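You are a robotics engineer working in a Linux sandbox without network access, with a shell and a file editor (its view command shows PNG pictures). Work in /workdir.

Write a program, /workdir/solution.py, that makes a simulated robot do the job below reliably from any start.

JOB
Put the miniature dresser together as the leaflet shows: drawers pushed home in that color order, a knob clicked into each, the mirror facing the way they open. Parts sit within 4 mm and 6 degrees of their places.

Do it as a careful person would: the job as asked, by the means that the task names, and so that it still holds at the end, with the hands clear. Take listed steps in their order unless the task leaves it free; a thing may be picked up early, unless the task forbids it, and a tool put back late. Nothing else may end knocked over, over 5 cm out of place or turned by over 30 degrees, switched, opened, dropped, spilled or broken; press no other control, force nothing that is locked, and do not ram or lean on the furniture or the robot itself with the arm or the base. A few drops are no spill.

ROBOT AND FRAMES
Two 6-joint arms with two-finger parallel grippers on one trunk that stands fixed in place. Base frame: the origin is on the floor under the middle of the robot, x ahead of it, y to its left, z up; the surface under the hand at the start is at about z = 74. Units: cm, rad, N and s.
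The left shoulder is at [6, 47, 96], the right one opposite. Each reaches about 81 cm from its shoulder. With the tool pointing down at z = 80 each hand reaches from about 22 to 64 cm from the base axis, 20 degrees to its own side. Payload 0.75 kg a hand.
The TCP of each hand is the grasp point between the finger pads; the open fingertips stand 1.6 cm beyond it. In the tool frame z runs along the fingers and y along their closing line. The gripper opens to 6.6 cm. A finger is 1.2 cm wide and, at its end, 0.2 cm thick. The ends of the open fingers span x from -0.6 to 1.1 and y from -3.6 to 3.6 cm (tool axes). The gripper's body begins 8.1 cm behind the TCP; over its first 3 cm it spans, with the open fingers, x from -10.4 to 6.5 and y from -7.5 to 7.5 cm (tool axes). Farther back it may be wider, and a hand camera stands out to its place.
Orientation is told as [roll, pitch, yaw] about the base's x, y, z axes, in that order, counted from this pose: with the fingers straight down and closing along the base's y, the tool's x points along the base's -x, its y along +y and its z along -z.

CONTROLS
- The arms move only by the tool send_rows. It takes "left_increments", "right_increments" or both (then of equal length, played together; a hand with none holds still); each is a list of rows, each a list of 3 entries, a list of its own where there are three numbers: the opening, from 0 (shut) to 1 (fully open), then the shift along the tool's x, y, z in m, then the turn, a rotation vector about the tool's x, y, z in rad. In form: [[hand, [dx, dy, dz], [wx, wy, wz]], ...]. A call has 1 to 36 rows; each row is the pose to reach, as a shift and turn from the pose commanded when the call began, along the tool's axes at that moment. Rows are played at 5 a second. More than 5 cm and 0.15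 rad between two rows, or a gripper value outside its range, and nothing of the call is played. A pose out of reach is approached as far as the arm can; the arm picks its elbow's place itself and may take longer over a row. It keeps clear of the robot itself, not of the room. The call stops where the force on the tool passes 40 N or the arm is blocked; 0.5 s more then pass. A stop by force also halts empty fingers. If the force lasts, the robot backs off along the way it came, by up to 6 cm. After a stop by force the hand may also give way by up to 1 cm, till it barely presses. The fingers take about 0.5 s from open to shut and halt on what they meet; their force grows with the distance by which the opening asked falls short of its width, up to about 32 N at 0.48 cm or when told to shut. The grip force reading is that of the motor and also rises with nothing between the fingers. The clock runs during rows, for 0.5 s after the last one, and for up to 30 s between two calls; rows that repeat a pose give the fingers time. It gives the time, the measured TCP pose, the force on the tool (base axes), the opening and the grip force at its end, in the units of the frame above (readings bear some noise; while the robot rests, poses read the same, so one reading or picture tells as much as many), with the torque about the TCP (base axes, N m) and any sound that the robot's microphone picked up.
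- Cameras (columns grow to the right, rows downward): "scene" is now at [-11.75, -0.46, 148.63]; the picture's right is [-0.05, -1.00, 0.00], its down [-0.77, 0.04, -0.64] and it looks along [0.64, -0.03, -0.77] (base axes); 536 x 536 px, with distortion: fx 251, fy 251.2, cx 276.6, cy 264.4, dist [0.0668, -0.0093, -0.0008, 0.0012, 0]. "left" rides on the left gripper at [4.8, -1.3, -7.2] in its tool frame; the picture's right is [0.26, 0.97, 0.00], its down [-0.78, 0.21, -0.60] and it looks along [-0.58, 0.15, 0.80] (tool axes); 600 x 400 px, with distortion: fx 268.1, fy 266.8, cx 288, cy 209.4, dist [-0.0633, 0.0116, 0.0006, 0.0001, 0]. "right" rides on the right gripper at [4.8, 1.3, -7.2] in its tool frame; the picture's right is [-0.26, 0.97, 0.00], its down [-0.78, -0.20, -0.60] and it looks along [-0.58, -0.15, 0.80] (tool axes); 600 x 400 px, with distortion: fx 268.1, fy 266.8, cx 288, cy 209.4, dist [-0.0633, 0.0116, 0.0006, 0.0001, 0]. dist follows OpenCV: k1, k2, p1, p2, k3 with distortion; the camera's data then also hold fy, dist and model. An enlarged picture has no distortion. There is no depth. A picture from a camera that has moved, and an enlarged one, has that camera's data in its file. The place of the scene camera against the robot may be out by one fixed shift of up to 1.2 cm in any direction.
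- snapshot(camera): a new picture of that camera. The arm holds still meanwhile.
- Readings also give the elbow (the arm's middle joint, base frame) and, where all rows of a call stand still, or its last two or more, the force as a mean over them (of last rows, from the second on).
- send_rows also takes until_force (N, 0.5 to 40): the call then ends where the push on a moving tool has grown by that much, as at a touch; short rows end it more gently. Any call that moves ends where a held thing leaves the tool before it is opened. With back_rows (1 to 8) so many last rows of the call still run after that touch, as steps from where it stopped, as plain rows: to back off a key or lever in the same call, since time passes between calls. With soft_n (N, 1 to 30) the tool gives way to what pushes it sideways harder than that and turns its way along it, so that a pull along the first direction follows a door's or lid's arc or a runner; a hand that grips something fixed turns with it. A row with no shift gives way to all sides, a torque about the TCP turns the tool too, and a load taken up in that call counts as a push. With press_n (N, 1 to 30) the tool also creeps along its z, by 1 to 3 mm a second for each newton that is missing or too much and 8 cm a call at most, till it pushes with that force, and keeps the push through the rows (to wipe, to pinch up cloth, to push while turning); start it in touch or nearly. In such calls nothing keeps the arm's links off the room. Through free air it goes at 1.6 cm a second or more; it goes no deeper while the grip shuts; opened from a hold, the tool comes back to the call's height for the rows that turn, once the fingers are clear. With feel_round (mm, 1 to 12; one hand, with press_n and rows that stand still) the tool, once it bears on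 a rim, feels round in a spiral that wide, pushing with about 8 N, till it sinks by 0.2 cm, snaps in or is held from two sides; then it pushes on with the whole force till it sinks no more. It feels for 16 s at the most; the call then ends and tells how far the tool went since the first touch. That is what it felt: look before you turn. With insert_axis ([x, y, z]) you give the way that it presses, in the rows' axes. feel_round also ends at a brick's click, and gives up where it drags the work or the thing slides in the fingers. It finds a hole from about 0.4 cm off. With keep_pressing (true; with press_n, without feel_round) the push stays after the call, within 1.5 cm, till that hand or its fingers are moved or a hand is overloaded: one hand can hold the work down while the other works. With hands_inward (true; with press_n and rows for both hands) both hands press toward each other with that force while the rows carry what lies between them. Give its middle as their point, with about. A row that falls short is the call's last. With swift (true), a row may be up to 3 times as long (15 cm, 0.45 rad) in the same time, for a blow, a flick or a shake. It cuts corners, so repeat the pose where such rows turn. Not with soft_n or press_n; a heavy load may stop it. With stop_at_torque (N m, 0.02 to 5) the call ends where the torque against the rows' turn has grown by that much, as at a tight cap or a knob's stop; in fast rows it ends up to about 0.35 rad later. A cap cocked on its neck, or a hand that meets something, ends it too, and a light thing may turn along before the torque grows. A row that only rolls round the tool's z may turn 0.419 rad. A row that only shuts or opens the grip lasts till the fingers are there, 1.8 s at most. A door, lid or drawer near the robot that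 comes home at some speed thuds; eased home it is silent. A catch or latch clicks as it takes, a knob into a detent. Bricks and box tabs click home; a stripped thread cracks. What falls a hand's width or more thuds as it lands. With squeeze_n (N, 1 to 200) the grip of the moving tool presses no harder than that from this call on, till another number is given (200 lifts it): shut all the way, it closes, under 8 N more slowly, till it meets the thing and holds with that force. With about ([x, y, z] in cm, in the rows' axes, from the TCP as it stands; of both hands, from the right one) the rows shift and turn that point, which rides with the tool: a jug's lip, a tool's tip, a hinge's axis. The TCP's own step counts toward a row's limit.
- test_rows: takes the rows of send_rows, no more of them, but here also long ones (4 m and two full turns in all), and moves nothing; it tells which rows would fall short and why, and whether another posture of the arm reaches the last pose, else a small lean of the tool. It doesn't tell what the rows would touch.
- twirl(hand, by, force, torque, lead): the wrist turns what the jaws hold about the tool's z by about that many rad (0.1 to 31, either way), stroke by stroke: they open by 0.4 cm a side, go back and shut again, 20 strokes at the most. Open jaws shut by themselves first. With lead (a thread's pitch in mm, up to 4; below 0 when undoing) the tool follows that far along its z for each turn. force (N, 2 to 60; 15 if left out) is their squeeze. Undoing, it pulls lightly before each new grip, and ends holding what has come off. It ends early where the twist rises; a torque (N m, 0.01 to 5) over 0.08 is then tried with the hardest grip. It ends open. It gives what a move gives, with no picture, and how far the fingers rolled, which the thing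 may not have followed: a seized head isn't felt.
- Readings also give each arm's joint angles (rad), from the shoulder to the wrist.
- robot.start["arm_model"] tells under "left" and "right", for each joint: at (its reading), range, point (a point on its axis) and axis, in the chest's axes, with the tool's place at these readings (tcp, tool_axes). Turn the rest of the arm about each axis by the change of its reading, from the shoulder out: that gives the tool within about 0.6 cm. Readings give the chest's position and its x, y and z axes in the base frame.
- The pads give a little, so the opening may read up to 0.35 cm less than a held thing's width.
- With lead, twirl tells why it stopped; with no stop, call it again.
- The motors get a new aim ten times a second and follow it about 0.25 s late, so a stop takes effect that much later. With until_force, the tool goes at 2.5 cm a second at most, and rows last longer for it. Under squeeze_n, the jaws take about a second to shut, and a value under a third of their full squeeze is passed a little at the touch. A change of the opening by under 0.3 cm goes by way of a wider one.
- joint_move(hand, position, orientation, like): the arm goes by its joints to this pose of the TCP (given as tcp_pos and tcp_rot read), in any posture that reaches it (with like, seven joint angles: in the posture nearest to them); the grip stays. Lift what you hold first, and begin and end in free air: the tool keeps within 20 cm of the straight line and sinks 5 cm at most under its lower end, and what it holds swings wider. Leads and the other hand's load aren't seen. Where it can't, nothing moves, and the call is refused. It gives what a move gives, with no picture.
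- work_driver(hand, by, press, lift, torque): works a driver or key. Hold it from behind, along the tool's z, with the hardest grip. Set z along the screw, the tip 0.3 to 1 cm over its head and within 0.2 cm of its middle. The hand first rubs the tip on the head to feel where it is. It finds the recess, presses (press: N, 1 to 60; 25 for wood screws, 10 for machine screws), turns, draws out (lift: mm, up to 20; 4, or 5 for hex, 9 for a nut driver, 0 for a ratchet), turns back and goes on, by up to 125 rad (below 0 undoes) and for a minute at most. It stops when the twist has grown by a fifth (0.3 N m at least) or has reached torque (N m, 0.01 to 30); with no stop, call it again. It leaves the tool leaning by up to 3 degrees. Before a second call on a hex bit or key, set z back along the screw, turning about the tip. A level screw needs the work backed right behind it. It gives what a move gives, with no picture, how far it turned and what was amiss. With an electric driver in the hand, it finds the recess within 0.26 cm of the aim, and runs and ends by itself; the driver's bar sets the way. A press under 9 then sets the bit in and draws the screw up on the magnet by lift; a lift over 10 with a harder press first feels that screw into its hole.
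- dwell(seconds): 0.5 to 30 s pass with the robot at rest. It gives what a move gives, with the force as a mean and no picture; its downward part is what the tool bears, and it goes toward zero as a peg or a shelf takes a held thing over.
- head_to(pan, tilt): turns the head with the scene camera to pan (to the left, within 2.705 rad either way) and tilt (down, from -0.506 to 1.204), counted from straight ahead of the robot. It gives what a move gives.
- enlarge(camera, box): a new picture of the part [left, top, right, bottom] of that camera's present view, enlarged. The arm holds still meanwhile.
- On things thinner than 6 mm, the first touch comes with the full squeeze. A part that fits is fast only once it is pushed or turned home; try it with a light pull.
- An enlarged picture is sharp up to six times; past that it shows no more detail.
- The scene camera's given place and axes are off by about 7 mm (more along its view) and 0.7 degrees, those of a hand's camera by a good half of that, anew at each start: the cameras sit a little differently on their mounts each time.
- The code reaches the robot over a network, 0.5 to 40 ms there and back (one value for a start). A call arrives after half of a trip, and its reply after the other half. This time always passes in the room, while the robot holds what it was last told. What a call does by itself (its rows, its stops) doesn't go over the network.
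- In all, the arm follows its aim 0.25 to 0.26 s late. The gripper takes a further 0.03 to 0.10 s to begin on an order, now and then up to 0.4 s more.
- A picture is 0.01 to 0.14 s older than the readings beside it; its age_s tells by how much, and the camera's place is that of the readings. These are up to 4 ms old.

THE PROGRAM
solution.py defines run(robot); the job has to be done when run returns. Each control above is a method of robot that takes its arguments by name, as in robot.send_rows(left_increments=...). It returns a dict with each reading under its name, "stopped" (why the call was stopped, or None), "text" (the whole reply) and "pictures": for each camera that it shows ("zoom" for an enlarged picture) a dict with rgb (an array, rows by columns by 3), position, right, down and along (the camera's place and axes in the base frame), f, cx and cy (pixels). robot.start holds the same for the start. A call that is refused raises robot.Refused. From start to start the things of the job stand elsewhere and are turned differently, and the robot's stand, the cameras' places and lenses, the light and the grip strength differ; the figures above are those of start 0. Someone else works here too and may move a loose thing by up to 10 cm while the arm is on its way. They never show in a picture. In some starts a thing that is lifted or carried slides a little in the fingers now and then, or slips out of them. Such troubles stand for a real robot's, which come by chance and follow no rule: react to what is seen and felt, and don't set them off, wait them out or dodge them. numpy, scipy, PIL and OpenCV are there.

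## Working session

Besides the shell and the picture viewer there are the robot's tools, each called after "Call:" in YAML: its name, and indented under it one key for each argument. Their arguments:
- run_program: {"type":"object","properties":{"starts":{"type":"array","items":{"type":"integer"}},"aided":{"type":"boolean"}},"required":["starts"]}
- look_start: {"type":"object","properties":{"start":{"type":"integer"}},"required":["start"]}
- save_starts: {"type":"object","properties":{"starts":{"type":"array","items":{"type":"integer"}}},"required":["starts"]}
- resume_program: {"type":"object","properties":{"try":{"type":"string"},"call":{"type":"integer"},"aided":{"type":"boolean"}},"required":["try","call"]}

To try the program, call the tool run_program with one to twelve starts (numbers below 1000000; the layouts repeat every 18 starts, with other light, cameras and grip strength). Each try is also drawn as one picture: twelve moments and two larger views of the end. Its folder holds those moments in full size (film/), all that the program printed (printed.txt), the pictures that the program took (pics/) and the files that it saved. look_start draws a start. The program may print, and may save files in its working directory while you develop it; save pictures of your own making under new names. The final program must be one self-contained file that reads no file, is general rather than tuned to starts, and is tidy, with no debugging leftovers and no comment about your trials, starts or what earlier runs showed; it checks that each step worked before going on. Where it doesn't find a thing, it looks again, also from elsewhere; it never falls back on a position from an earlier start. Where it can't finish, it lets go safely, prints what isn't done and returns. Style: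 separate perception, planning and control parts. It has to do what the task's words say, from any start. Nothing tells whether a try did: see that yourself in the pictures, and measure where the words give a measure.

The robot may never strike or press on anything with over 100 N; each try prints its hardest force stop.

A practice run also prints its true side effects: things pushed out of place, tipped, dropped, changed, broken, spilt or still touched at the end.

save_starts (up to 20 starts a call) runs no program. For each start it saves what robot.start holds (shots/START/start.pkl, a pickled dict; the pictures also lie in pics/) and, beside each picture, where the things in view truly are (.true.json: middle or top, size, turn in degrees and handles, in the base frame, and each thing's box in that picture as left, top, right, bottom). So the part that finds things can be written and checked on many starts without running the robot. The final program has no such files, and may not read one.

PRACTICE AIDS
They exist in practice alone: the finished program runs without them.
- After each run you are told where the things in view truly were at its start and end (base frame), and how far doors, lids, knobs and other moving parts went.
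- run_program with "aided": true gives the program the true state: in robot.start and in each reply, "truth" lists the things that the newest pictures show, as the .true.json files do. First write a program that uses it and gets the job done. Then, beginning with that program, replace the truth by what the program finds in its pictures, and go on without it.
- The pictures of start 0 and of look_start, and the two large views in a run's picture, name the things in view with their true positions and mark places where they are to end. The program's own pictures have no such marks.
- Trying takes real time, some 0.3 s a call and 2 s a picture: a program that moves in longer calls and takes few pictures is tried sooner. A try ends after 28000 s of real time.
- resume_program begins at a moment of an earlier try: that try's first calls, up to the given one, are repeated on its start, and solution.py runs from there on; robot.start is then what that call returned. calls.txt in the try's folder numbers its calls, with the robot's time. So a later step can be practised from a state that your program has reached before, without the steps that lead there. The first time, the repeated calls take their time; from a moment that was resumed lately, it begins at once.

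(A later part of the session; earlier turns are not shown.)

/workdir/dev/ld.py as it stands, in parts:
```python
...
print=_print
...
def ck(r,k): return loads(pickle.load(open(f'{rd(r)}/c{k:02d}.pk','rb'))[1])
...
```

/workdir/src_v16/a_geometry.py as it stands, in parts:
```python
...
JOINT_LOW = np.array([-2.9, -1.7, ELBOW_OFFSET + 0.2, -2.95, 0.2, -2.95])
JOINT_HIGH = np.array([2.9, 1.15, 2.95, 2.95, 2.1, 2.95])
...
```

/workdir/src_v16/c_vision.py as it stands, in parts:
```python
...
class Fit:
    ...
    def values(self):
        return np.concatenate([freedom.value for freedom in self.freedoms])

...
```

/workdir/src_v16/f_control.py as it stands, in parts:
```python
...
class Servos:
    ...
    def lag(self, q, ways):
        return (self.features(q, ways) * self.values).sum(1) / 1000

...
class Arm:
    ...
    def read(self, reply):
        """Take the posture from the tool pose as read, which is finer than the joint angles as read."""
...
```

View /workdir/v/a.png

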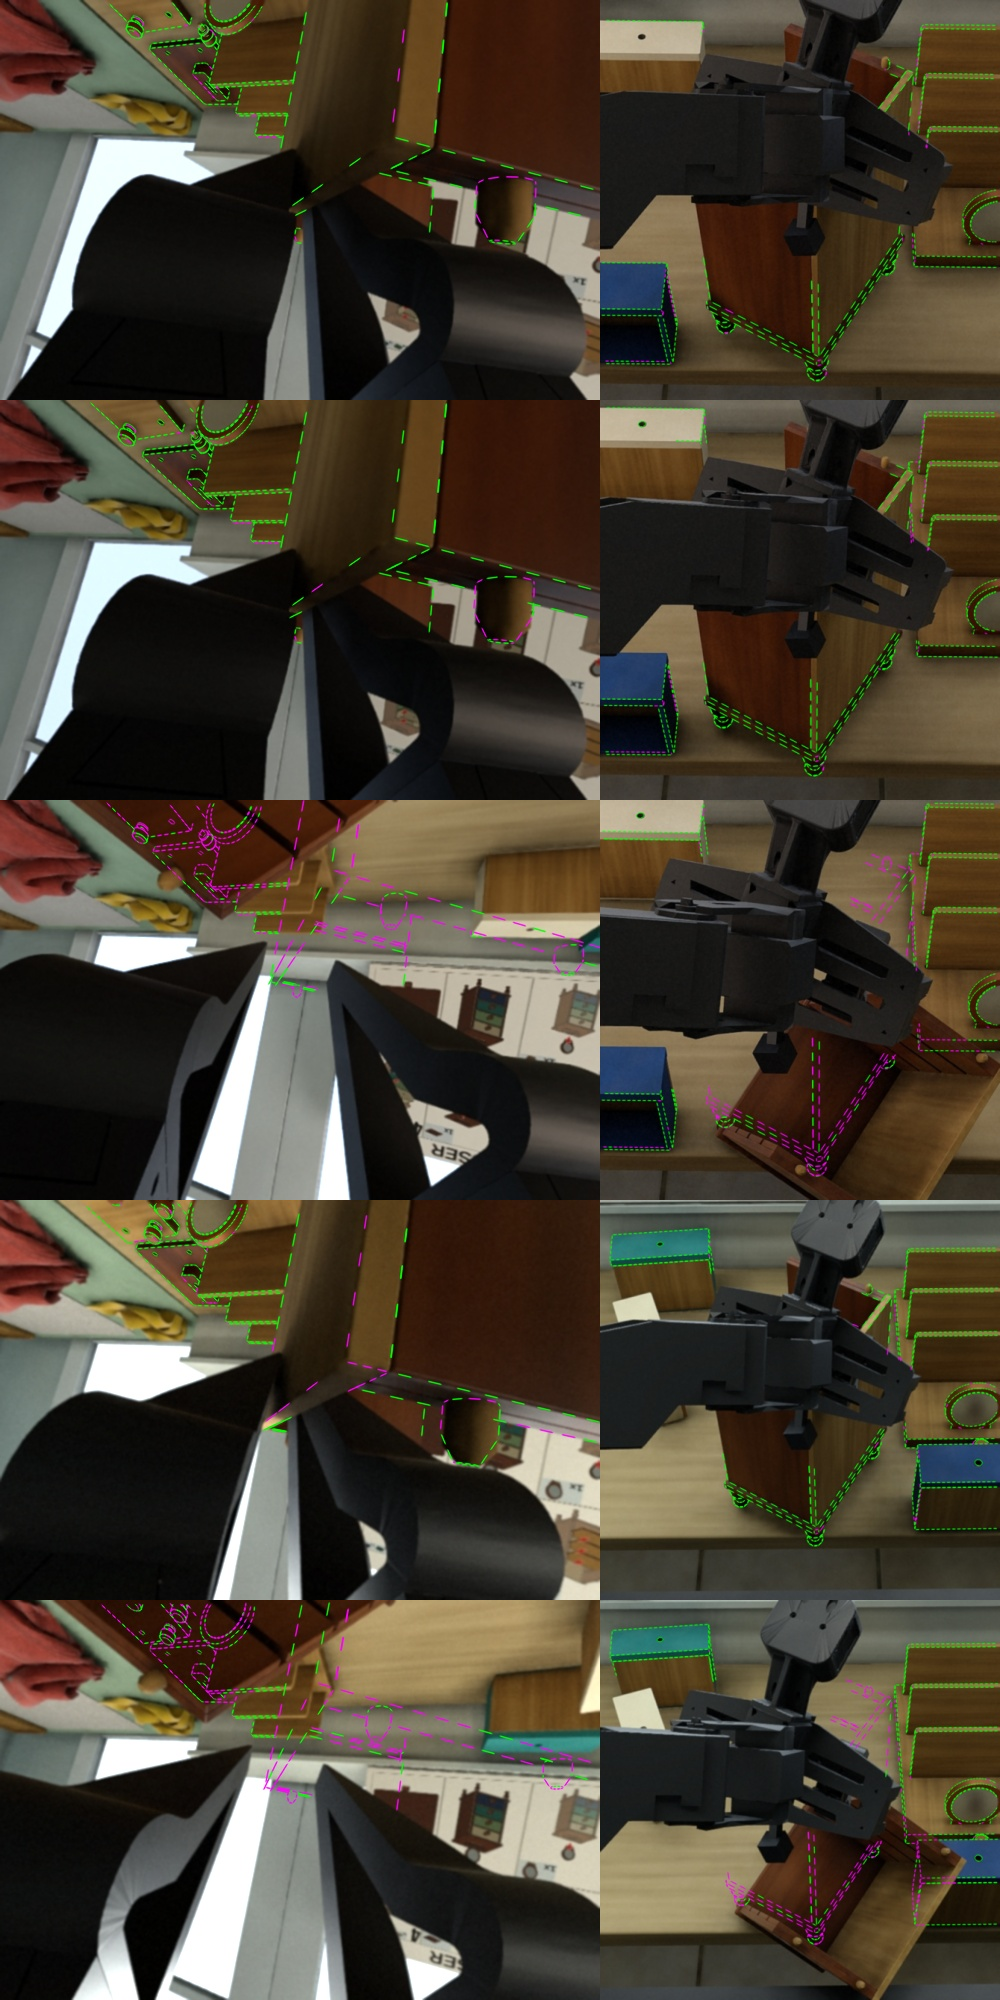

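```bash
cd /workdir && sed -n '/^class Scene/,$p' src/d_finding.py
```

```text
class Scene:
    """What is known of the things on the bench. Only the things listed in `known` have a place."""

    CELLS = np.stack(np.meshgrid(np.arange(12.5, 68), np.arange(-59.5, 60), indexing="ij"), -1)

    def __init__(self):
        self.bench, self.sill, self.rack, self.holder, self.carcass, self.top, self.mirror = (
            Frame(shift(16, 0, TABLE), None, shape) for shape in (WORKTOP, SILL, RACK, HOLDER, CARCASS, TOP, MIRROR))
        self.shelves = [Frame(np.eye(4), None, SHELF) for _ in GROOVES]
        self.drawers = [Frame(np.eye(4), None, shape) for shape in DRAWERS]
        self.knobs = [Frame(np.eye(4), None, KNOB) for _ in DRAWERS]
        self.parts = [*self.drawers, self.carcass, self.top, self.holder, *self.shelves, self.mirror, *self.knobs]
        self.bays = dict(zip(self.shelves + self.drawers, SHELF_SEATS + DRAWER_SEATS))
        self.known = [self.bench]
        self.bare, self.cluttered = np.zeros((2, *self.CELLS.shape[:2]), bool)
        self.clutter = []

    def loose(self):
        """The known things that neither a hand nor the carcass holds."""
        return [part for part in self.parts if part in self.known and part.parent is None]

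    def solids(self):
        """All that a hand has to keep off."""
        return self.known + self.clutter + [Frame(LEAFLETS_ON_SILL, self.sill, LEAFLETS)] * (self.sill in self.known)

    def family(self, part):
        return [body for body in self.known if body.under(part)]

    def anchors(self):
        return [body for body in self.known if body not in (self.bench, self.sill)]

    def forget(self, part):
        """The part is not where it was thought to be. What was fitted into it is kept with it."""
        part.attach(None)
        self.known = [body for body in self.known if not body.under(part)]

    def remember(self, part):
        self.known += [body for body in self.parts if body.under(part) and body not in self.known]

    def find_rack(self, view, robot):
        """The rack with the shelves and the mirror in it; it also gives a first measure of the camera's place."""
        riders = [self.mirror, *self.shelves]
        for rider, slot in zip(riders, NESTS[RACK, MIRROR] + NESTS[RACK, SHELF]):
            rider.parent, rider.local = self.rack, slot
        search = Search(view, self.known + robot)
        for yaws, seed in itertools.product(((0,), range(0, 360, 15)), list(search.seeds(RACK, 5))):
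            poses = [resting(RACK, Z, math.radians(yaw), view.on_level(seed, TABLE + 3)[0]) for yaw in yaws]
            if search.best(self.rack, poses, riders, 4, [Freedom(view.camera, 1, 0.7)]) > Search.FAIR:
                self.known += [self.rack, *riders, self.sill]
                self.adjust(view, robot, (14, 7))
                return True
        return False

    def adjust(self, view, robot, reaches=()):
        """Fit the scene camera's place and all resting things together."""
        bodies = self.anchors()
        freedoms = [Freedom(view.camera, 1, 0.7)] + [sliding(body, 1, 2) for body in bodies if body.parent is None]
        Fit([view], bodies, freedoms, self.known + robot).run(reaches).polish()
        self.bench.put(shift(self.rack.middle[0] - EDGE_BEFORE_RACK, 0, TABLE))
        self.sill.put(shift(self.rack.middle[0] + SILL_BEHIND_RACK, self.rack.middle[1], TABLE))

    def check(self, view, robot):
        """Follow the loose parts that have shifted a little, and forget those that the view shows to be gone."""
        for part in self.loose():
            scenery, bodies = self.known + robot, self.family(part)
            if coverage(view, part, [body for body in scenery if not body.under(part)])[1] < 0.3:
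                continue
            fit = Fit([view], bodies, [sliding(part, 0.3, 2, 0.03)], scenery).solve()
            score = quality(fit, *bodies)
            if score is None or score < Search.FAIR - 0.1:
                fit.set(0 * fit.values)
                if score is not None:
                    self.forget(part)

    def home(self, part):
        """Whether a shelf or a drawer is all the way in the carcass."""
        return part.under(self.carcass) and self.bays[part][1, 3] - part.local[1, 3] < HOME

    def protrusion(self, part, view, scenery):
        """How far a shelf or a drawer stands out of the carcass, or 0 if the view hardly shows it."""
        bay, best = self.bays[part], (0.0, 0.0)
        for height in (0.1, 0.6, 1.2, 1.9, 2.6, 3.3):
            part.local = bay @ shift(y=-height)
            freedom = Freedom(part, (0.05, 0.25, 0.02), (0.1, 0.1, 0.7), self.carcass.world)
            edges, strokes = Fit([view], self.family(part), [freedom], scenery).solve().match()
            best = max(best, (edges - 0.06 * height, bay[1, 3] - part.local[1, 3]))
            if strokes < 6 or edges > 0.85:
                break
        return best[1] * (strokes >= 6)

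    def check_front(self, view, robot):
        """Note the shelves and drawers that have slid out of the standing carcass, from the top down.

        Under a drawer, a shelf's upper edge is easily taken for its lower one. There a small slide is
        judged by the drawer, which rides along with its shelf.
        """
        carcass, scenery = self.carcass, self.known + robot
        Fit([view], [body for body in (carcass, self.top) if body.under(carcass)], [sliding(carcass, 0.2, 1)], scenery).solve()
        riders, heights = dict(zip(reversed(self.shelves), self.drawers)), {}
        for part in sorted(filter(self.home, self.bays), key=lambda part: -part.local[2, 3]):
            height = heights[part] = self.protrusion(part, view, scenery)
            if height < 0.9 and part in riders and riders[part].under(carcass):
                height = min(0.9, heights.get(riders[part], 0.0))
            part.local = self.bays[part] @ shift(y=-height * (height > HOME))

    def missing(self):
        return [part for part in self.parts if part not in self.known and part.parent is None]

    def search(self, view, robot, closer, unusual=False):
        """Look for the missing parts; those in front first, as they hide the others."""
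        for needed in (Search.SURE, Search.FAIR):
            hopeless = set()
            for part in self.missing():
                if part.shape not in hopeless and (needed == Search.SURE or part.shape.radius > 3):
                    before, riders = part.world, [body for body in self.parts if body is not part and body.under(part)]
                    if Search(view, self.known + robot, closer).find(part, riders, unusual) > needed:
                        self.remember(part)
                    else:
                        part.put(before)
                        hopeless.add(part.shape)

    def open_spots(self):
        """Points just over the bench where a small part could lie."""
        spots = np.insert(self.CELLS[::2, ::2].reshape(-1, 2), 2, TABLE + 1.2, 1)
        across = self.CELLS[0, self.bare.mean(0) > 0.2, 1]
        spots = spots[(spots[:, 0] > self.bench.world[0, 3]) & (spots[:, 1] > across.min()) & (spots[:, 1] < across.max())]
        return spots[Obstacles([body for body in self.solids() if body is not self.bench]).distance(spots) > 0.9]

    def in_sight(self, eye, spots):
        return cast(eye, unit(spots - eye), self.known)[0] > np.linalg.norm(spots - eye, axis=1)

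    def map_bench(self, view, robot):
        """Note where the bench is bare or bears a part that can be taken away, and where other things lie on it."""
        points, grid = np.insert(self.CELLS, 2, TABLE, -1), self.bare.shape
        pixels, eye = view.project(points)[0], view.camera.world[:3, 3]
        open_bench = (cast(eye, unit(points - eye).reshape(-1, 3), self.known + robot)[2] == BENCH).reshape(grid)
        shown = cv2.erode((open_bench & view.inside(pixels)).astype(np.uint8), np.ones((3, 3))).astype(bool)
        colours = view.sample(pixels)
        wooden = view.palette.likeness(colours, BENCH, 2.5) > 0.4
        logs, bright = np.log(colours + 8), (colours * view.palette.gain / Palette.BENCH_RGB).mean(-1) > 0.55
        counted = (shown & wooden & bright).astype(np.float32)[..., None]
        miss = logs - cv2.blur(logs * counted, (15, 15)) / (cv2.blur(counted, (15, 15))[..., None] + 1e-6)
        plain = wooden & (np.abs(miss[..., 0] - miss[..., 2]) < 0.13) & (np.abs(miss.mean(-1)) < 0.2)
        covered = Obstacles([part for part in self.loose() if part is not self.holder]).distance(points + 0.5 * Z) < 2.5
        self.bare |= (shown & wooden) | covered
        front, right = ((self.bare.mean(axis) > 0.3).argmax() + 3 for axis in (1, 0))
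        on_bench = (self.CELLS >= self.CELLS[front, right]).all(-1) & (points[..., 0] < self.sill.world[0, 3] - 2)
        self.cluttered = np.where(shown, ~plain & on_bench, self.cluttered) & ~covered
        self.clutter = []
        patches = cv2.morphologyEx(self.cluttered.astype(np.uint8), cv2.MORPH_CLOSE, np.ones((3, 3), np.uint8))
        for column, row, columns, rows, area in cv2.connectedComponentsWithStats(patches)[2][1:]:
            if area > max(5, rows * columns / 5) and min(rows, columns) > 2:
                patch = block((0, rows), (0, columns), (0, min(CLUTTER_HEIGHT, max(rows, columns))), UNKNOWN)
                self.clutter.append(Frame(shift(*self.CELLS[row, column] - 0.5, TABLE), None, Shape("clutter", [patch])))

    def room_at(self, points):
        """How far these points are, in plan, from anything that is not known to be bare bench."""
        room = cv2.distanceTransform(np.pad(self.bare & (Obstacles(self.clutter).distance(np.insert(self.CELLS, 2, TABLE, -1)) > 0), 1).astype(np.uint8), cv2.DIST_L2, 5) - 0.5
        cells = np.clip(np.rint(points[..., :2] - self.CELLS[0, 0]).astype(int) + 1, 0, np.array(room.shape) - 1)
        return room[cells[..., 0], cells[..., 1]]
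```

```bash
cd /workdir && awk '/^== 4 fit shelf 3/{p=1} /^== 5/{p=0} p' runs/033_start86/trace.txt | grep -E "^==|^fit|FAIL|WIDE|STOP|REACH|TEXT|plan|seen|fingers|front|survey" | cut -c1-170 | head -120
```

```text
== 4 fit shelf 3  #232 t=373 real=761
   plan shelf right last=True from [51. -9. 82.] along [-0.    0.5  -0.87] to [39.  8. 82.] along [-0.    0.5  -0.87] cam [0.04 0.86 0.5 ] 0.2s
   #237 fingers (0,) -> 0.39
        seen [ 0.23  0.14 11.24 -0.19 -0.11 -0.01]
        seen [-0.71 -0.24 10.55 -0.04  4.04 -0.49]
        seen [ 0.2   0.01  9.27 -0.06  3.82 -0.65]
        seen [ 0.18 -0.02 11.14 -0.21  3.66 -0.66]
        seen [-0.53 -0.01 10.61 -0.24  3.84 -0.12]
        seen [ 0.19  0.    9.24 -0.14  3.66 -0.58]
        seen [ 0.19 -0.01 11.32 -0.37  3.54 -0.57]
        seen [-0.58 -0.04 10.7  -0.3   3.7  -0.12]
        seen [ 0.47  0.03  9.36 -0.45  3.27 -0.23]
        seen [ 0.55 -0.06 11.34 -0.65  3.16 -0.26]
        seen [-0.51 -0.26 10.65 -0.25  3.59  0.13]
        seen [ 0.29 -0.25  9.39 -0.46  3.57 -0.7 ]
        seen [ 0.22 -0.34 11.45 -0.61  3.45 -0.71]
        seen [-0.49 -0.2  10.67 -0.14  3.5   0.22]
        seen [ 0.7  -0.06  9.36 -0.39  3.24 -0.63]
        seen [ 0.61 -0.15 11.4  -0.49  3.12 -0.61]
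        seen [-0.68 -0.19 10.82 -0.12  3.6  -0.06]
        seen [-0.78 -0.09 10.08  0.14  3.9   0.16]
        seen [ 0.03  0.15  8.86 -0.03  2.33 -0.97]
        seen [ 0.98 -0.22  8.89 -0.77 -1.94  0.17]
   #336 look r 0.62/331 0.54/539 hand 0.12 0.2 | shelf q0.86 1.56 32.3 | carcass q0.46 0.43 0.7  8.4s WIDE
        seen [  4.79  -0.92   7.24  -1.51 -37.51   0.31]
fit shelf 3: the shelf does not go home
== 1 lay the carcass down  #336 t=524 real=1078 c50
   #343 survey missing [] moved [('carcass', 1.6)] 20.5s
   plan carcass left last=True from [33.  5. 82.] along [ 0.12  0.   -0.99] to [32.  1. 82.] along [ 0.12  0.   -0.99] cam [-0.99 -0.   -0.12] 0.7s
   #348 fingers (0,) -> 0.85
   #357 fingers (3.0,) -> 2.95
   #364 survey missing [] moved [] 5.0s
== 4 fit shelf 3  #364 t=568 real=1180
   plan shelf right last=False from [ 26. -41. 110.] along [ 0.   -0.03 -1.  ] to [39. -9. 82.] along [-0.02  0.15 -0.99] cam [-0.   -0.99 -0.15] 0.0s
        seen [ 0.26 -0.19  3.67 -1.38 -1.83 -0.33]
        seen [-0.53  0.26  3.03  0.04  4.17 -0.24]
        seen [ 0.16  0.01  1.46  0.14  4.09 -0.29]
        seen [ 0.   -0.05  0.49 -0.22  5.22 -0.18]
   #384 fingers (2.2,) -> 2.18
   #389 survey missing [] moved [] 5.5s
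   plan shelf right last=True from [39. -9. 81.] along [ 0.    0.5  -0.87] to [38.  6. 82.] along [-0.02  0.5  -0.86] cam [0.01 0.86 0.5 ] 0.1s
   #394 fingers (0,) -> 0.39
        seen [-0.5  -0.24 10.89  0.07  0.23  0.36]
        seen [-0.61  0.2  10.51  0.18  4.12 -0.27]
        seen [0.19 0.04 9.33 0.29 4.27 0.06]
        seen [ 0.21  0.18 11.54  0.29  4.57 -0.2 ]
        seen [-0.54  0.01 10.68 -0.04  4.26  0.04]
        seen [0.15 0.03 9.23 0.28 4.25 0.24]
        seen [ 0.11  0.17 11.47  0.36  4.55  0.09]
        seen [-0.6   0.19 10.59  0.    4.28 -0.29]
        seen [ 0.2   0.04  9.3   0.02  4.14 -0.24]
        seen [ 0.13  0.32 11.52  0.02  4.39 -0.57]
        seen [-0.63  0.01 10.5  -0.01  4.23 -0.36]
        seen [ 0.17  0.05  9.24  0.06  4.28 -0.07]
        seen [ 0.19  0.21 11.44  0.09  4.65 -0.34]
        seen [-0.48 -0.   10.58 -0.19  4.22  0.01]
        seen [ 0.24 -0.07  9.35  0.09  4.28  0.16]
        seen [ 0.32 -0.01 11.55  0.    4.48  0.14]
        seen [-0.66  0.03 10.47 -0.16  4.28 -0.08]
        seen [ 0.18 -0.02  9.28  0.21  4.35  0.2 ]
fit shelf 3: the shelf does not go in
== 4 fit shelf 3  #484 t=745 real=1494 c51
   #491 survey missing [] moved [] 4.0s
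   plan shelf right last=True from [ 26. -41. 110.] along [ 0.   -0.03 -1.  ] to [38.  6. 82.] along [-0.01  0.5  -0.87] cam [0.04 0.86 0.5 ] 0.1s
        seen [-0.53 -0.18 10.76  0.14  2.15  0.13]
        seen [-0.57  0.48 10.66  0.21  4.04 -0.25]
        seen [-0.61  0.36 10.62  0.46  4.2  -0.11]
        seen [ 0.22 -0.03  9.36  0.32  4.36  0.32]
        seen [ 0.37  0.14 11.59  0.32  4.57  0.1 ]
        seen [-0.55  0.14 10.74 -0.12  4.12 -0.18]
        seen [0.16 0.03 9.24 0.09 4.29 0.17]
        seen [ 0.06  0.22 11.37  0.24  4.77 -0.13]
        seen [-0.58  0.35 10.57  0.18  4.32 -0.26]
        seen [ 0.25 -0.01  9.38  0.26  4.3  -0.2 ]
        seen [ 0.3   0.22 11.57  0.22  4.7  -0.34]
        seen [-0.53 -0.13 10.67 -0.02  4.38  0.05]
        seen [ 0.22 -0.06  9.35  0.37  4.32  0.33]
        seen [ 0.44  0.17 11.55  0.29  4.77 -0.03]
        seen [-0.3   0.05 10.65 -0.07  4.32 -0.16]
        seen [ 0.16 -0.12  9.26  0.22  4.59  0.53]
        seen [ 0.11  0.07 11.58  0.21  5.09  0.46]
        seen [-0.48 -0.03 10.63 -0.01  4.22 -0.03]
        seen [ 0.12 -0.04  9.19  0.31  4.4   0.46]
        seen [ 0.01  0.01  8.52 -0.31  4.46  0.23]
fit shelf 3: the shelf does not go in
== 4 fit shelf 3  #590 t=900 real=1754 c52
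   #597 survey missing [] moved [] 4.3s
   plan shelf right last=True from [ 26. -41. 110.] along [-0.   -0.03 -1.  ] to [38.  5. 82.] along [ 0.02  0.47 -0.88] cam [0.08 0.88 0.47] 0.1s
        seen [-0.02 -0.13 11.21  0.59  0.39  0.07]
        seen [-0.57  0.33 10.7   0.45  4.21 -0.31]
        seen [-0.62  0.16 10.63  0.34  4.26  0.18]
        seen [ 0.17 -0.05  9.26  0.29  4.33 -0.18]
        seen [ 0.16  0.08 11.47  0.31  4.61 -0.48]
        seen [-0.44  0.04 10.5   0.01  4.19 -0.39]
        seen [ 0.18 -0.    9.28  0.2   4.52  0.38]
        seen [ 0.26  0.07 11.42  0.2   5.11  0.09]
        seen [-0.61  0.27 10.59 -0.    4.06 -0.33]
        seen [ 0.17  0.05  9.26  0.29  4.14 -0.47]
        seen [ 0.22  0.2  11.44  0.36  4.3  -0.82]
        seen [-0.69  0.06 10.52  0.21  4.23  0.06]
        seen [ 0.11 -0.01  9.22  0.28  4.2   0.54]
        seen [ 0.3   0.17 11.29  0.36  4.2   0.48]
        seen [-0.35  0.03 10.41  0.18  4.24 -0.01]
        seen [ 0.17 -0.1   9.29  0.3   4.59  0.36]
        seen [ 0.19  0.17 11.57  0.38  4.54  0.37]
        seen [-0.82  0.19 10.52  0.04  4.24  0.13]
        seen [0.12 0.03 9.24 0.34 4.27 0.12]
fit shelf 3: the shelf does not go in
== 4 fit shelf 3  #700 t=1056 real=2031 c53
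   #707 survey missing [] moved [] 4.4s
   plan shelf right last=True from [ 26. -41. 110.] along [ 0.   -0.03 -1.  ] to [38.  4. 82.] along [ 0.03  0.47 -0.88] cam [0.1  0.88 0.47] 0.0s
        seen [-0.07 -0.12 11.08  0.61  0.93  0.19]
        seen [-0.54  0.29 10.77  0.3   4.29 -0.4 ]
        seen [-0.41  0.09 10.44  0.08  3.92 -0.15]
        seen [ 0.19 -0.06  9.28  0.03  4.32  0.08]
        seen [ 0.19  0.22 11.68  0.11  4.75 -0.36]
        seen [-0.56  0.04 10.36  0.04  4.09 -0.05]
        seen [ 0.11 -0.09  9.15  0.05  4.32  0.25]
        seen [-0.02  0.06  8.19 -0.1   4.37  0.02]
        seen [ 0.03  0.01  0.18  0.15  0.46 -0.39]
```

```bash
cd /workdir && awk '/^== 4 fit shelf 3  #364/{p=1} /^== 5/{p=0} p' runs/033_start86/trace.txt | cut -c1-150 | sed -n '26,75p'; echo; awk '/^== 3 fit shelf 2/{p=1} /^== 4/{p=0} p' runs/033_start86/trace.txt | cut -c1-150
```

```text
   #399 guide [-0.61  0.22 10.55  0.12  4.11 -0.28] [11.2, 15.2, -1.5] w0.38
   #401 look r 0.86/386 0.91/502 hand 0.03 0.1 | shelf q0.86 0.02 0.1 | carcass q0.82 0.02 0.1  2.8s 
        seen [-0.61  0.2  10.51  0.18  4.12 -0.27]
   #402 guide [-0.55  0.19 10.08  0.25  4.29 -0.01] [0.8, -0.4, 3.9] w0.38
   #403 guide [-0.48 -0.06 10.54 -0.16  4.02 -0.12] [1.7, 1.7, -6.2] w0.38
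   #404 guide [-0.66 -0.08 10.02  0.31  4.42 -0.08] [1.4, 0.6, 3.9] w0.38
   #405 guide [-0.56 -0.07 10.6   0.17  3.9  -0.17] [1.0, 1.9, -6.5] w0.38
   #406 guide [-0.5   0.17 10.2   0.24  4.18  0.04] [-1.2, -0.5, 4.2] w0.38
   #407 guide [-0.68 -0.23 10.77 -0.13  4.16 -0.35] [1.9, 0.9, -5.0] w0.38
   #408 guide [-0.76  0.05 10.26  0.4   4.3  -0.05] [0.5, -0.1, 3.7] w0.38
   #410 guide [0.21 0.03 9.32 0.21 4.44 0.03] [-0.1, 1.6, 2.2] w0.38
   #412 look r 0.84/389 0.87/517 hand 0.03 0.2 | shelf q0.83 0.01 0.2 | carcass q0.81 0.02 0.1  3.3s 
        seen [0.19 0.04 9.33 0.29 4.27 0.06]
   #413 guide [ 0.2   0.19 11.57  0.25  4.55 -0.21] [0.0, 2.5, -6.2] w0.38
   #415 look r 0.85/384 0.94/490 hand 0.01 0.0 | shelf q0.83 0.03 0.0 | carcass q0.85 0.02 0.1  3.5s 
        seen [ 0.21  0.18 11.54  0.29  4.57 -0.2 ]
   #416 guide [-0.52  0.01 10.67 -0.04  4.3  -0.  ] [-8.7, -13.0, -1.5] w0.38
   #418 look r 0.86/382 0.91/501 hand 0.01 0.0 | shelf q0.85 0.01 0.0 | carcass q0.82 0.01 0.0  3.3s 
        seen [-0.54  0.01 10.68 -0.04  4.26  0.04]
   #419 guide [-0.7   0.25 10.16  0.45  4.41  0.25] [0.9, 0.6, 3.5] w0.38
   #420 guide [-0.68  0.01 10.87  0.31  4.44 -0.17] [5.3, 5.7, -4.3] w0.38
   #421 guide [-0.75 -0.09 10.28  0.29  4.44 -0.03] [0.2, 0.9, 3.6] w0.38
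   #422 guide [-0.19  0.15 10.63 -0.07  4.04  0.09] [0.4, 2.1, -6.3] w0.38
   #423 guide [-0.44  0.03 10.05  0.1   4.18 -0.19] [-0.2, -1.1, 2.1] w0.38
   #424 guide [-0.68 -0.03 10.57  0.08  4.3  -0.3 ] [0.6, 0.9, -6.0] w0.38
   #425 guide [-0.5   0.28  9.99  0.18  4.45  0.04] [-2.9, -2.1, 2.3] w0.38
   #427 guide [ 0.26 -0.    9.24  0.3   4.45 -0.13] [-8.4, -7.1, 0.2] w0.38
   #429 look r 0.83/391 0.89/512 hand 0.01 0.1 | shelf q0.84 0.01 0.1 | carcass q0.82 0.03 0.5  2.7s 
        seen [0.15 0.03 9.23 0.28 4.25 0.24]
   #430 guide [ 0.18  0.21 11.48  0.37  4.42 -0.13] [0.7, 0.5, -6.1] w0.38
   #432 look r 0.85/384 0.92/504 hand 0.04 0.1 | shelf q0.84 0.01 0.1 | carcass q0.84 0.02 0.2  3.1s 
        seen [ 0.11  0.17 11.47  0.36  4.55  0.09]
   #433 guide [-0.6   0.17 10.57 -0.03  4.31 -0.22] [-8.9, -13.4, -1.4] w0.38
   #435 look r 0.85/384 0.92/501 hand 0.01 0.1 | shelf q0.85 0.01 0.0 | carcass q0.83 0.00 0.0  3.1s 
        seen [-0.6   0.19 10.59  0.    4.28 -0.29]
   #436 guide [-0.7   0.22 10.14  0.32  4.28 -0.2 ] [1.6, 1.4, 3.4] w0.38
   #437 guide [-0.51  0.13 10.59 -0.11  4.05 -0.13] [0.2, 1.5, -5.6] w0.38
   #438 guide [-0.58  0.1  10.09  0.12  4.4  -0.05] [0.3, 0.6, 3.2] w0.38
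   #440 guide [ 0.22  0.11  9.31  0.14  4.22 -0.24] [-11.1, -11.0, 0.7] w0.38
   #442 look r 0.85/389 0.90/514 hand 0.02 0.0 | shelf q0.83 0.01 0.1 | carcass q0.83 0.06 0.1  3.1s 
        seen [ 0.2   0.04  9.3   0.02  4.14 -0.24]
   #443 guide [ 0.16  0.35 11.51 -0.02  4.42 -0.58] [2.0, 2.7, -5.7] w0.38
   #445 look r 0.85/385 0.93/501 hand 0.03 0.0 | shelf q0.84 0.01 0.0 | carcass q0.84 0.01 0.1  2.3s 
        seen [ 0.13  0.32 11.52  0.02  4.39 -0.57]
   #446 guide [-0.65 -0.01 10.5  -0.07  4.24 -0.39] [-8.2, -11.9, -1.0] w0.38
   #448 look r 0.85/388 0.92/502 hand 0.03 0.0 | shelf q0.85 0.02 0.0 | carcass q0.83 0.01 0.0  2.6s 
        seen [-0.63  0.01 10.5  -0.01  4.23 -0.36]
   #449 guide [-0.68  0.16 10.11  0.39  4.28 -0.21] [1.6, 0.2, 4.2] w0.38
   #450 guide [-0.51 -0.2  10.61 -0.12  4.01 -0.2 ] [1.8, 0.8, -5.4] w0.38
   #451 guide [-0.6  -0.26 10.11  0.3   4.3  -0.24] [-1.7, -2.8, 1.9] w0.38

== 3 fit shelf 2  #162 t=272 real=532
   plan shelf right last=True from [45. -9. 82.] along [-0.    0.5  -0.87] to [34.  7. 82.] along [ 0.01  0.5  -0.87] cam [0.06 0.86 0.5 ] 0.3s
   #164 look r 0.85/287 hand 0.04 0.4 | shelf q0.87 0.02 0.0  3.2s 
   #167 fingers (0,) -> 0.38
   #171 look r 0.85/397 0.87/557 hand 0.08 0.1 | shelf q0.80 0.10 0.1 | carcass q0.78 0.05 0.0  4.8s 
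        seen [ 0.43  0.75 10.76  0.2  -0.23  0.32]
   #172 guide [-0.46  0.05 10.41 -0.02  3.76 -0.15] [-8.4, -12.9, -0.6] w0.38
   #174 look r 0.85/397 0.87/542 hand 0.04 0.2 | shelf q0.79 0.01 0.0 | carcass q0.79 0.01 0.1  4.8s 
        seen [-0.41  0.06 10.39 -0.07  3.66 -0.12]
   #175 guide [-0.51  0.1   9.73  0.04  3.83 -0.04] [0.8, 0.6, 2.9] w0.38
   #176 guide [-0.46 -0.24 10.84 -0.32  3.4   0.03] [0.8, 1.3, -6.0] w0.38
   #177 guide [-0.93 -0.02  9.36  0.19  4.48  0.41] [-5.8, -9.8, -0.3] w0.38
   #178 guide [-0.34 -0.24 10.95 -0.21  3.33 -0.21] [1.4, 0.6, -5.8] w0.38
   #179 guide [-0.45 -0.17  9.59 -0.02  3.84 -0.09] [-1.1, -1.3, 2.9] w0.38
   #180 guide [-0.28 -0.2  11.17 -0.25  3.28 -0.13] [5.3, 6.7, -3.7] w0.38
   #181 guide [-0.51  0.01  9.78 -0.17  3.84  0.01] [1.2, 0.2, 4.0] w0.38
   #183 guide [ 0.41 -0.13  9.27 -0.26  3.67 -0.  ] [-10.4, -14.2, 0.7] w0.38
   #185 look r 0.86/409 0.86/568 hand 0.02 0.1 | shelf q0.80 0.01 0.2 | carcass q0.78 0.12 0.4  6.8s 
        seen [ 0.24 -0.03  9.29 -0.23  3.52 -0.4 ]
   #186 guide [ 0.47 -0.17 11.85 -0.5   2.91 -0.47] [1.1, 1.7, -6.1] w0.38
   #188 look r 0.86/408 0.87/568 hand 0.03 0.0 | shelf q0.79 0.00 0.1 | carcass q0.79 0.01 0.0  5.0s 
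        seen [ 0.46 -0.14 11.84 -0.5   3.04 -0.4 ]
   #189 guide [-0.48  0.06 10.81 -0.29  3.45  0.18] [9.9, 17.1, -1.2] w0.38
   #191 look r 0.83/402 0.87/543 hand 0.01 0.1 | shelf q0.79 0.01 0.1 | carcass q0.80 0.01 0.1  3.9s 
        seen [-0.48  0.05 10.79 -0.31  3.44  0.13]
   #192 guide [-0.53 -0.06 10.36 -0.14  3.76 -0.3 ] [-8.2, -13.6, -1.8] w0.38
   #194 look r 0.84/404 0.86/540 hand 0.03 0.1 | shelf q0.79 0.01 0.0 | carcass q0.79 0.01 0.0  5.2s 
        seen [-0.51 -0.03 10.37 -0.13  3.77 -0.26]
   #195 guide [-0.65  0.01  9.61 -0.01  3.83  0.07] [0.4, 2.8, 2.8] w0.38
   #197 guide [ 0.54 -0.11  9.34 -0.26  3.25 -0.03] [-8.8, -12.7, 1.0] w0.38
   #199 look r 0.86/407 0.87/563 hand 0.02 0.1 | shelf q0.80 0.01 0.2 | carcass q0.78 0.03 0.2  4.8s 
        seen [ 0.46 -0.09  9.32 -0.25  3.15 -0.13]
   #200 guide [ 0.7  -0.19 12.02 -0.63  2.26 -0.08] [-0.5, -0.2, -5.0] w0.38
   #202 look r 0.87/416 0.87/578 hand 0.01 0.1 | shelf q0.79 0.01 0.2 | carcass q0.78 0.00 0.1  4.9s 
        seen [ 0.7  -0.19 12.03 -0.75  2.44 -0.12]
   #203 guide [-0.54  0.2  10.97 -0.08  3.57  0.37] [4.4, 9.3, -1.5] w0.38
   #205 look r 0.85/402 0.86/545 hand 0.01 0.1 | shelf q0.78 0.00 0.1 | carcass q0.79 0.01 0.1  4.2s 
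        seen [-0.55  0.2  10.96 -0.11  3.5   0.21]
   #206 guide [-0.4  -0.01 10.4   0.01  3.76 -0.26] [-4.1, -7.3, -0.5] w0.38
   #208 look r 0.84/406 0.86/562 hand 0.01 0.1 | shelf q0.79 0.00 0.0 | carcass q0.80 0.01 0.0  4.4s 
        seen [-0.4  -0.01 10.4   0.    3.77 -0.26]
   #209 guide [-0.42  0.02 10.06  0.01  3.66 -0.05] [9.6, 14.9, -0.1] w0.38
   #210 guide [-0.45 -0.05 10.84 -0.35  3.44 -0.15] [2.0, 1.0, -6.4] w0.38
   #211 guide [-0.67  0.27  9.72  0.13  3.77  0.38] [0.3, 0.3, 3.0] w0.38
   #212 guide [-0.51 -0.05 10.85 -0.22  3.77 -0.12] [1.4, 1.6, -6.0] w0.38
   #213 guide [-0.67 -0.05  9.66 -0.2   3.81 -0.15] [2.1, 1.9, 2.7] w0.38
   #214 guide [-0.46 -0.11 10.81 -0.32  3.3  -0.24] [1.2, 1.5, -6.4] w0.38
   #215 guide [-0.72  0.13  9.73 -0.03  4.03 -0.14] [2.2, 1.0, 2.7] w0.38
   #217 guide [ 0.18  0.    9.08 -0.28  3.72 -0.32] [-9.2, -11.1, -0.1] w0.38
   #219 look r 0.85/404 0.87/562 hand 0.05 0.2 | shelf q0.79 0.22 0.4 | carcass q0.79 0.12 0.3  4.7s 
        seen [ 0.04  0.09  8.87 -0.53  3.4  -0.65]
   #220 guide [ 0.36 -0.17  8.17 -0.34  3.8  -0.37] [-10.5, -15.4, -0.1] w0.38
   #222 look r 0.85/405 0.86/555 hand 0.02 0.1 | shelf q0.79 0.04 0.5 | carcass q0.78 0.34 0.1  3.7s 
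        seen [-0.01 -0.06  8.14 -0.21  4.07 -0.03]
   #223 guide [ 0.23  0.03  0.02  0.12 -0.27  0.41] [-2.9, -5.7, 7.5] w0.38
   #224 guide [ 0.24 -0.03  0.2  -0.13 -0.33  0.03] [9.3, 12.9, -6.2] w0.38
   #226 look r 0.92/180 0.83/496 hand 0.04 0.1 | shelf q0.82 0.03 0.4 | carcass q0.77 0.07 0.3  4.1s 
        seen [ 0.1  -0.    0.2  -0.01 -0.07 -0.41]
   #227 fingers (2.2,) -> 2.18
   #232 survey missing [] moved [] 4.7s
```

```bash
cd /workdir && sed -n '/^class Servos/,/^class Eyes/p' src/f_control.py
```

```text
class Servos:
    """How far each joint stays behind its aim, from weight and friction; refined after every free move."""

    # Per joint (mrad): friction, friction per N m, sag per N m, offset.
    PRIOR = np.array([(4.5, 0, 0, 0), (6, 1.5, -2.7, 0), (5, 1.0, -2.7, 0), (5, 0, -9, 0), (3.5, 0, -6, 0), (6, 0, 0, 0)], float)
    SPREAD = np.array([(1.5, 0, 0, 1), (2, 0.6, 0.6, 2), (2, 0.6, 0.6, 2), (2, 2, 3, 1), (1.5, 1, 2, 1), (2, 0, 0, 1)], float)

    def __init__(self, motors):
        self.motors, self.load = motors, 0.0
        self.values, self.doubts = self.PRIOR.copy(), np.array([np.diag(spread ** 2) for spread in self.SPREAD])

    def features(self, q, ways):
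        elbow, wrist, tool, axes = self.motors.links(q)
        shoulder = self.motors.shoulder
        pivots, torques = np.array([shoulder, shoulder, elbow, wrist, wrist, wrist]), np.zeros(6)
        for mass, centre, joints in ((0.8, 0.2 * shoulder + 0.8 * elbow, 2), (0.7, (elbow + wrist) / 2, 3),
                                     (0.9, wrist + 9 * tool[:3, 2], 5), (self.load, tool[:3, 3], 5)):
            torques[:joints] += (axes * np.cross(centre - pivots, -0.098 * mass * Z)).sum(1)[:joints]
        return np.c_[ways, ways * np.abs(torques), torques, np.ones(6)]

    def lag(self, q, ways):
        return (self.features(q, ways) * self.values).sum(1) / 1000

    def learn(self, q, ways, lags, joints):
        features = self.features(q, ways)
        for j in np.flatnonzero(joints):
            miss, pull = 1000 * lags[j] - features[j] @ self.values[j], self.doubts[j] @ features[j]
            if abs(miss) < 12:
                gain = pull / (features[j] @ pull + 1.5 ** 2)
                self.values[j] += gain * miss
                self.doubts[j] += np.diag(self.SPREAD[j] ** 2) * 0.003 - np.outer(gain, pull)


class Arm:
    """One arm. It is told true tool poses or joint postures, and keeps frames of its parts up to date."""

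    OPEN = 6.6

    def __init__(self, robot, side):
        self.robot, self.side = robot, side
        chest = robot.start["chest position"]
        self.motors, self.model = Kinematics(side, chest), Calibration(side, chest)
        self.servos = Servos(self.motors)
        self.hand = Frame(np.eye(4), None, PALM)
        self.fingers = {way: Frame(np.eye(4), self.hand, shape) for way, shape in FINGERS.items()}
        self.limbs = [Frame(np.eye(4), None, LIMB) for _ in range(2)]
        self.q, self.snaps = self.motors.from_reading(robot.start[side + "_joint angles"]), 0
        self.read(robot.start)
        self.mount = inverse(self.motors.tool(self.q)) @ camera_pose(robot.start["pictures"][side])
        self.camera = Frame(self.mount, self.hand, LENS)
        self.bodies = [self.hand, self.camera, *self.fingers.values(), *self.limbs]
        self.aim, self.ways, self.opening = self.q.copy(), np.zeros(6), self.OPEN
        self.held = self.grip = self.pinched = self.refuge = None
        self.palettes, self.failed_grips = [], []

    @property
    def tool(self):
        return self.hand.world

    def read(self, reply):
        """Take the posture from the tool pose as read, which is finer than the joint angles as read."""
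        self.reply, self.width = reply, reply[self.side + "_gripper_width"]
        self.snaps += any(word in str(reply.get("heard")) for word in ("snap", "click"))
        rotation = Rotation.from_euler("xyz", reply[self.side + "_tcp_rot"]).as_matrix() @ TOOL_DOWN
        q, coarse = self.motors.solve(pose(rotation, reply[self.side + "_tcp_pos"]))[0], self.motors.from_reading(reply[self.side + "_joint angles"])
        q = q if np.abs(q - coarse).max() < 0.02 else coarse
        self.model.drift(norm((q - self.q) * (1, 1, 1, 0.6, 0.6, 0.6)))
        self.q = q
        self.place_frames()

    def place_frames(self):
        elbow, wrist, self.hand.local, _ = self.model.links(self.q)
        for way, finger in self.fingers.items():
            finger.local = shift(y=way * self.width / 2)
        for limb, start, end in zip(self.limbs, (self.model.shoulder, elbow), (elbow, wrist)):
            limb.local = frame(end - start, (0.01, 0.02, 1), start)

    def palette_for(self, palette):
        """A picture's own palette, unless it has none or shade has made it unlike the usual one of this camera."""
        self.palettes += [palette] * (palette is not None)
        usual = sorted(self.palettes, key=lambda each: each.gain[1])[len(self.palettes) // 3] if self.palettes else None
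        return palette if palette and palette.gain[1] < 1.5 * usual.gain[1] else usual

    def balls(self):
        centres, radii = arm_balls(self.model, self.q, hand_balls(self.width))
        chosen = (radii > 0) | (np.arange(len(radii)) % 10 == 4) | (np.arange(len(radii)) % 10 == 9)
        return centres[chosen], np.maximum(radii[chosen], 1.2)

    def synchronise(self):
        """Make the pose that rows count from a known one."""
        tool = self.motors.tool(self.aim)
        orientation = Rotation.from_matrix(tool[:3, :3] @ TOOL_DOWN).as_euler("xyz")
        self.read(self.robot.joint_move(hand=self.side, position=tool[:3, 3].tolist(), orientation=orientation.tolist(),
                                        like=self.motors.to_reading(self.aim).tolist()))

    def rows(self, aims):
        """Rows through these aims, with more put in where two lie too far apart; and the aims of all rows."""
        back, rows, reached = inverse(self.motors.tool(self.aim)), [], [self.aim]
        for aim in aims:
            distance, angle = gap(self.motors.tool(aim), self.motors.tool(reached[-1]))
            reached += list(np.linspace(reached[-1], aim, int(max(distance / 4.6, angle / 0.14)) + 2)[1:])
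        for tool in back @ self.motors.tool(np.array(reached[1:])):
            rows.append([min(1.0, self.opening / self.OPEN), (tool[:3, 3] / 100).tolist(), turn_vector(tool).tolist()])
        return rows, reached[1:]

    def play(self, aims, **options):
        """Send the motors through these aims. Gives the reason if the robot stopped on the way."""
        while len(aims):
            rows, aims = self.rows(aims)
            reply = self.robot.send_rows(**{self.side + "_increments": rows[:36]}, **options)
            self.aim, aims = aims[:36][-1], aims[36:]
            self.read(reply)
            short = any("out of reach" in key for key in reply)
            if reply["stopped"] or short:
                self.aim, self.ways = self.q.copy(), np.zeros(6)
                if short:
                    self.synchronise()
                return reply["stopped"] or "a pose is out of reach"
        return None

    def aims_for(self, postures):
        """Aims that lead the joints through these postures in spite of their lag."""
        aims, last = [], self.q.copy()
        for q in postures:
            moving = np.abs(q - last) > 6e-4
            self.ways, last = np.where(moving, np.sign(q - last), self.ways), np.where(moving, q, last)
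            aims.append(q + self.servos.lag(q, self.ways))
        return aims

    def follow(self, postures, free=True, **options):
        """Move through the postures. In free air a stop is a setback, and the servos' lag is learnt."""
        postures = np.vstack([self.q, postures])
        aims = self.aims_for(postures[1:])
        stopped = self.play(aims + aims[-1:], **options)
        if stopped and free:
            raise Setback(f"the {self.side} arm stopped: {stopped}")
        if free:
            lately = postures[-1] - postures[max(0, len(postures) - 4)]
            self.servos.learn(self.q, self.ways, self.aim - self.q, lately * self.ways > 0.008)
        return stopped

    def through(self, tools, **options):
        """Move through tool poses. A small lack of reach is put up with; at a larger one the move ends in a setback."""
        postures = np.clip(self.model.solve(np.array(tools))[0], JOINT_LOW - 0.05, JOINT_HIGH + 0.05)
        misses = np.linalg.norm((self.model.tool(postures) - tools)[:, :3, 3], axis=1)
        jumps = np.abs(np.diff(np.vstack([self.q, postures]), axis=0)).max(1)
        count = np.minimum.accumulate((misses < 1.0) & (jumps < 0.8)).sum()
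        stopped = self.follow(postures[:count], **options) if count else None
        if count < len(postures):
            raise Setback(f"the {self.side} arm cannot reach a pose")
        return stopped

    def withdraw(self, step=0.8):
        """Go straight to the refuge, as far as the arm can."""
        if self.refuge is not None:
            with suppress(Setback):
                self.straight(self.refuge, step, free=False)
        self.refuge = None

    def straight(self, tool, step=2.0, **options):
        return self.through(line(self.tool, tool, step, 0.05 * step), **options)

    def set_fingers(self, opening, squeeze=200):
        """Open or shut the fingers and wait till they rest."""
        self.opening = opening
        for _ in range(3):
            before = self.width
            self.play([self.aim], squeeze_n=squeeze)
            if abs(self.width - before) < 0.1 or abs(self.width - opening) < 0.15:
                break


def camera_pose(picture):
    return pose(Rotation.from_matrix(np.c_[picture["right"], picture["down"], picture["along"]]).as_matrix(), picture["position"])


class Eyes:
```

```bash
cd /workdir && cat > dev/t126.py <<'E'
exec(open('/workdir/dev/ld.py').read())
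servo,log=pickle.load(open('runs/033_start86/log.pkl','rb'))
job=ck('033_start86',51); arm=job.worker.arms[1]
np.set_printoptions(precision=3,suppress=True,linewidth=200)
print(arm.servos.values.round(1)); print(JOINT_LOW,JOINT_HIGH)
for n,side,q0,a0,aims,q1,load,r,f in servo:
    if 402<=n<=413 or 175<=n<=183:
        print(n,'q',q1,'aim-q mrad',(1000*(aims[-1]-q1)).round(0),'pred up/down',(1000*arm.servos.lag(q1,np.ones(6))).round(0),(1000*arm.servos.lag(q1,-np.ones(6))).round(0),'dq',(1000*(q1-q0)).round(0))
E
OMP_NUM_THREADS=1 python dev/t126.py
```

```text
[[  6.9   0.    0.   -3.4]
 [  2.6   1.3  -3.1  -0.6]
 [  2.5   0.5  -3.8   2.1]
 [  0.6  -1.  -11.9   1.5]
 [  1.5  -2.4  -4.8  -0. ]
 [  5.4   0.    0.   -0.8]]
[-2.9   -1.7    0.397 -2.95   0.2   -2.95 ] [2.9  1.15 2.95 2.95 2.1  2.95]
175 q [1.003 0.69  1.06  0.314 0.993 2.549] aim-q mrad [ -8.  -7. -11.   3.   4.  -7.] pred up/down [  3. -14.  -8.   4.  -1.   5.] [-10. -43. -18.   4.  -2.  -6.] dq [ -0.   4.  14.   4. -13.  -7.]
176 q [0.998 0.681 1.041 0.311 1.012 2.549] aim-q mrad [ -5. -41. -19.   2.   2.   9.] pred up/down [  3. -14.  -8.   4.  -1.   5.] [-10. -43. -18.   4.  -2.  -6.] dq [ -5.  -9. -20.  -3.  19.  -0.]
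177 q [0.998 0.693 1.065 0.315 1.    2.536] aim-q mrad [  4. -11. -14.   2.  -4.   4.] pred up/down [  3. -14.  -8.   4.  -1.   5.] [-10. -43. -17.   4.  -2.  -6.] dq [ -0.  11.  24.   4. -12. -13.]
178 q [0.999 0.684 1.033 0.31  1.016 2.556] aim-q mrad [  5. -37. -24.   1.   3.   6.] pred up/down [  3. -14.  -8.   4.  -1.   5.] [-10. -43. -18.   4.  -2.  -6.] dq [  1.  -9. -32.  -5.  16.  20.]
179 q [1.    0.698 1.051 0.312 0.994 2.547] aim-q mrad [  4.  -9. -13.   2.   7.  -3.] pred up/down [  3. -14.  -8.   4.  -1.   5.] [-10. -43. -18.   4.  -2.  -6.] dq [  1.  14.  18.   3. -22.  -9.]
180 q [1.    0.683 1.027 0.308 1.02  2.557] aim-q mrad [  5. -43.  -5.   2.  -8.   4.] pred up/down [  3. -14.  -8.   4.  -1.   5.] [-10. -43. -18.   4.  -2.  -6.] dq [  0. -15. -24.  -4.  27.  10.]
181 q [1.004 0.69  1.059 0.309 0.992 2.549] aim-q mrad [ 2. -8. -8.  6.  3. -5.] pred up/down [  3. -14.  -8.   4.  -1.   5.] [-10. -43. -18.   4.  -2.  -6.] dq [  3.   7.  32.   1. -29.  -8.]
183 q [1.01  0.728 1.009 0.304 0.999 2.56 ] aim-q mrad [ -5.  -6. -17.   6.  -3.  -5.] pred up/down [  3. -15.  -8.   4.  -1.   5.] [-10. -43. -18.   4.  -2.  -6.] dq [  6.  38. -51.  -5.   7.  10.]
402 q [0.881 0.713 1.065 0.505 0.923 2.282] aim-q mrad [  7.  -8. -10.   4.  -2.  -2.] pred up/down [  3. -15.  -8.   5.  -1.   5.] [-10. -43. -18.   5.  -2.  -6.] dq [ -1.  -0.  16.  10. -15. -17.]
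403 q [0.883 0.708 1.057 0.5   0.941 2.297] aim-q mrad [  7. -40. -20.   2.  -4.   6.] pred up/down [  3. -15.  -8.   5.  -1.   5.] [-10. -43. -18.   5.  -2.  -6.] dq [ 2. -5. -8. -6. 18. 15.]
404 q [0.887 0.708 1.077 0.506 0.911 2.283] aim-q mrad [  4.  -6. -17.   2.   7.  -2.] pred up/down [  3. -15.  -8.   5.  -1.   5.] [-10. -43. -18.   5.  -2.  -6.] dq [  3.   0.  20.   6. -29. -13.]
405 q [0.887 0.708 1.055 0.491 0.939 2.304] aim-q mrad [-12. -40. -17.  11.  -1.  -3.] pred up/down [  3. -15.  -8.   5.  -1.   5.] [-10. -43. -18.   5.  -2.  -6.] dq [  0.  -1. -23. -15.  27.  20.]
406 q [0.882 0.712 1.063 0.503 0.928 2.284] aim-q mrad [ -6. -10.  -3.   6.  -9.  -4.] pred up/down [  3. -15.  -8.   5.  -1.   5.] [-10. -43. -18.   5.  -2.  -6.] dq [ -5.   4.   8.  12. -11. -20.]
407 q [0.888 0.705 1.055 0.496 0.939 2.308] aim-q mrad [  4. -38. -16.   5.  -4.  -4.] pred up/down [  3. -15.  -8.   5.  -1.   5.] [-10. -43. -18.   5.  -2.  -6.] dq [ 7. -7. -8. -6. 12. 24.]
408 q [0.887 0.713 1.059 0.499 0.923 2.292] aim-q mrad [ -8. -12.   2.   9.  -7.  -9.] pred up/down [  3. -15.  -8.   5.  -1.   5.] [-10. -43. -18.   5.  -2.  -6.] dq [ -1.   8.   4.   3. -16. -16.]
410 q [0.874 0.691 1.132 0.528 0.885 2.245] aim-q mrad [ -6. -10. -14.   1.  -2.   0.] pred up/down [  3. -14.  -8.   5.  -0.   5.] [-10. -43. -17.   5.  -2.  -6.] dq [-13. -22.  73.  29. -39. -46.]
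413 q [0.871 0.671 1.095 0.512 0.933 2.278] aim-q mrad [ -7. -40. -16.   2.  -1.   3.] pred up/down [  3. -14.  -8.   5.  -1.   5.] [-10. -42. -18.   5.  -2.  -6.] dq [ -4. -20. -38. -16.  49.  32.]
```

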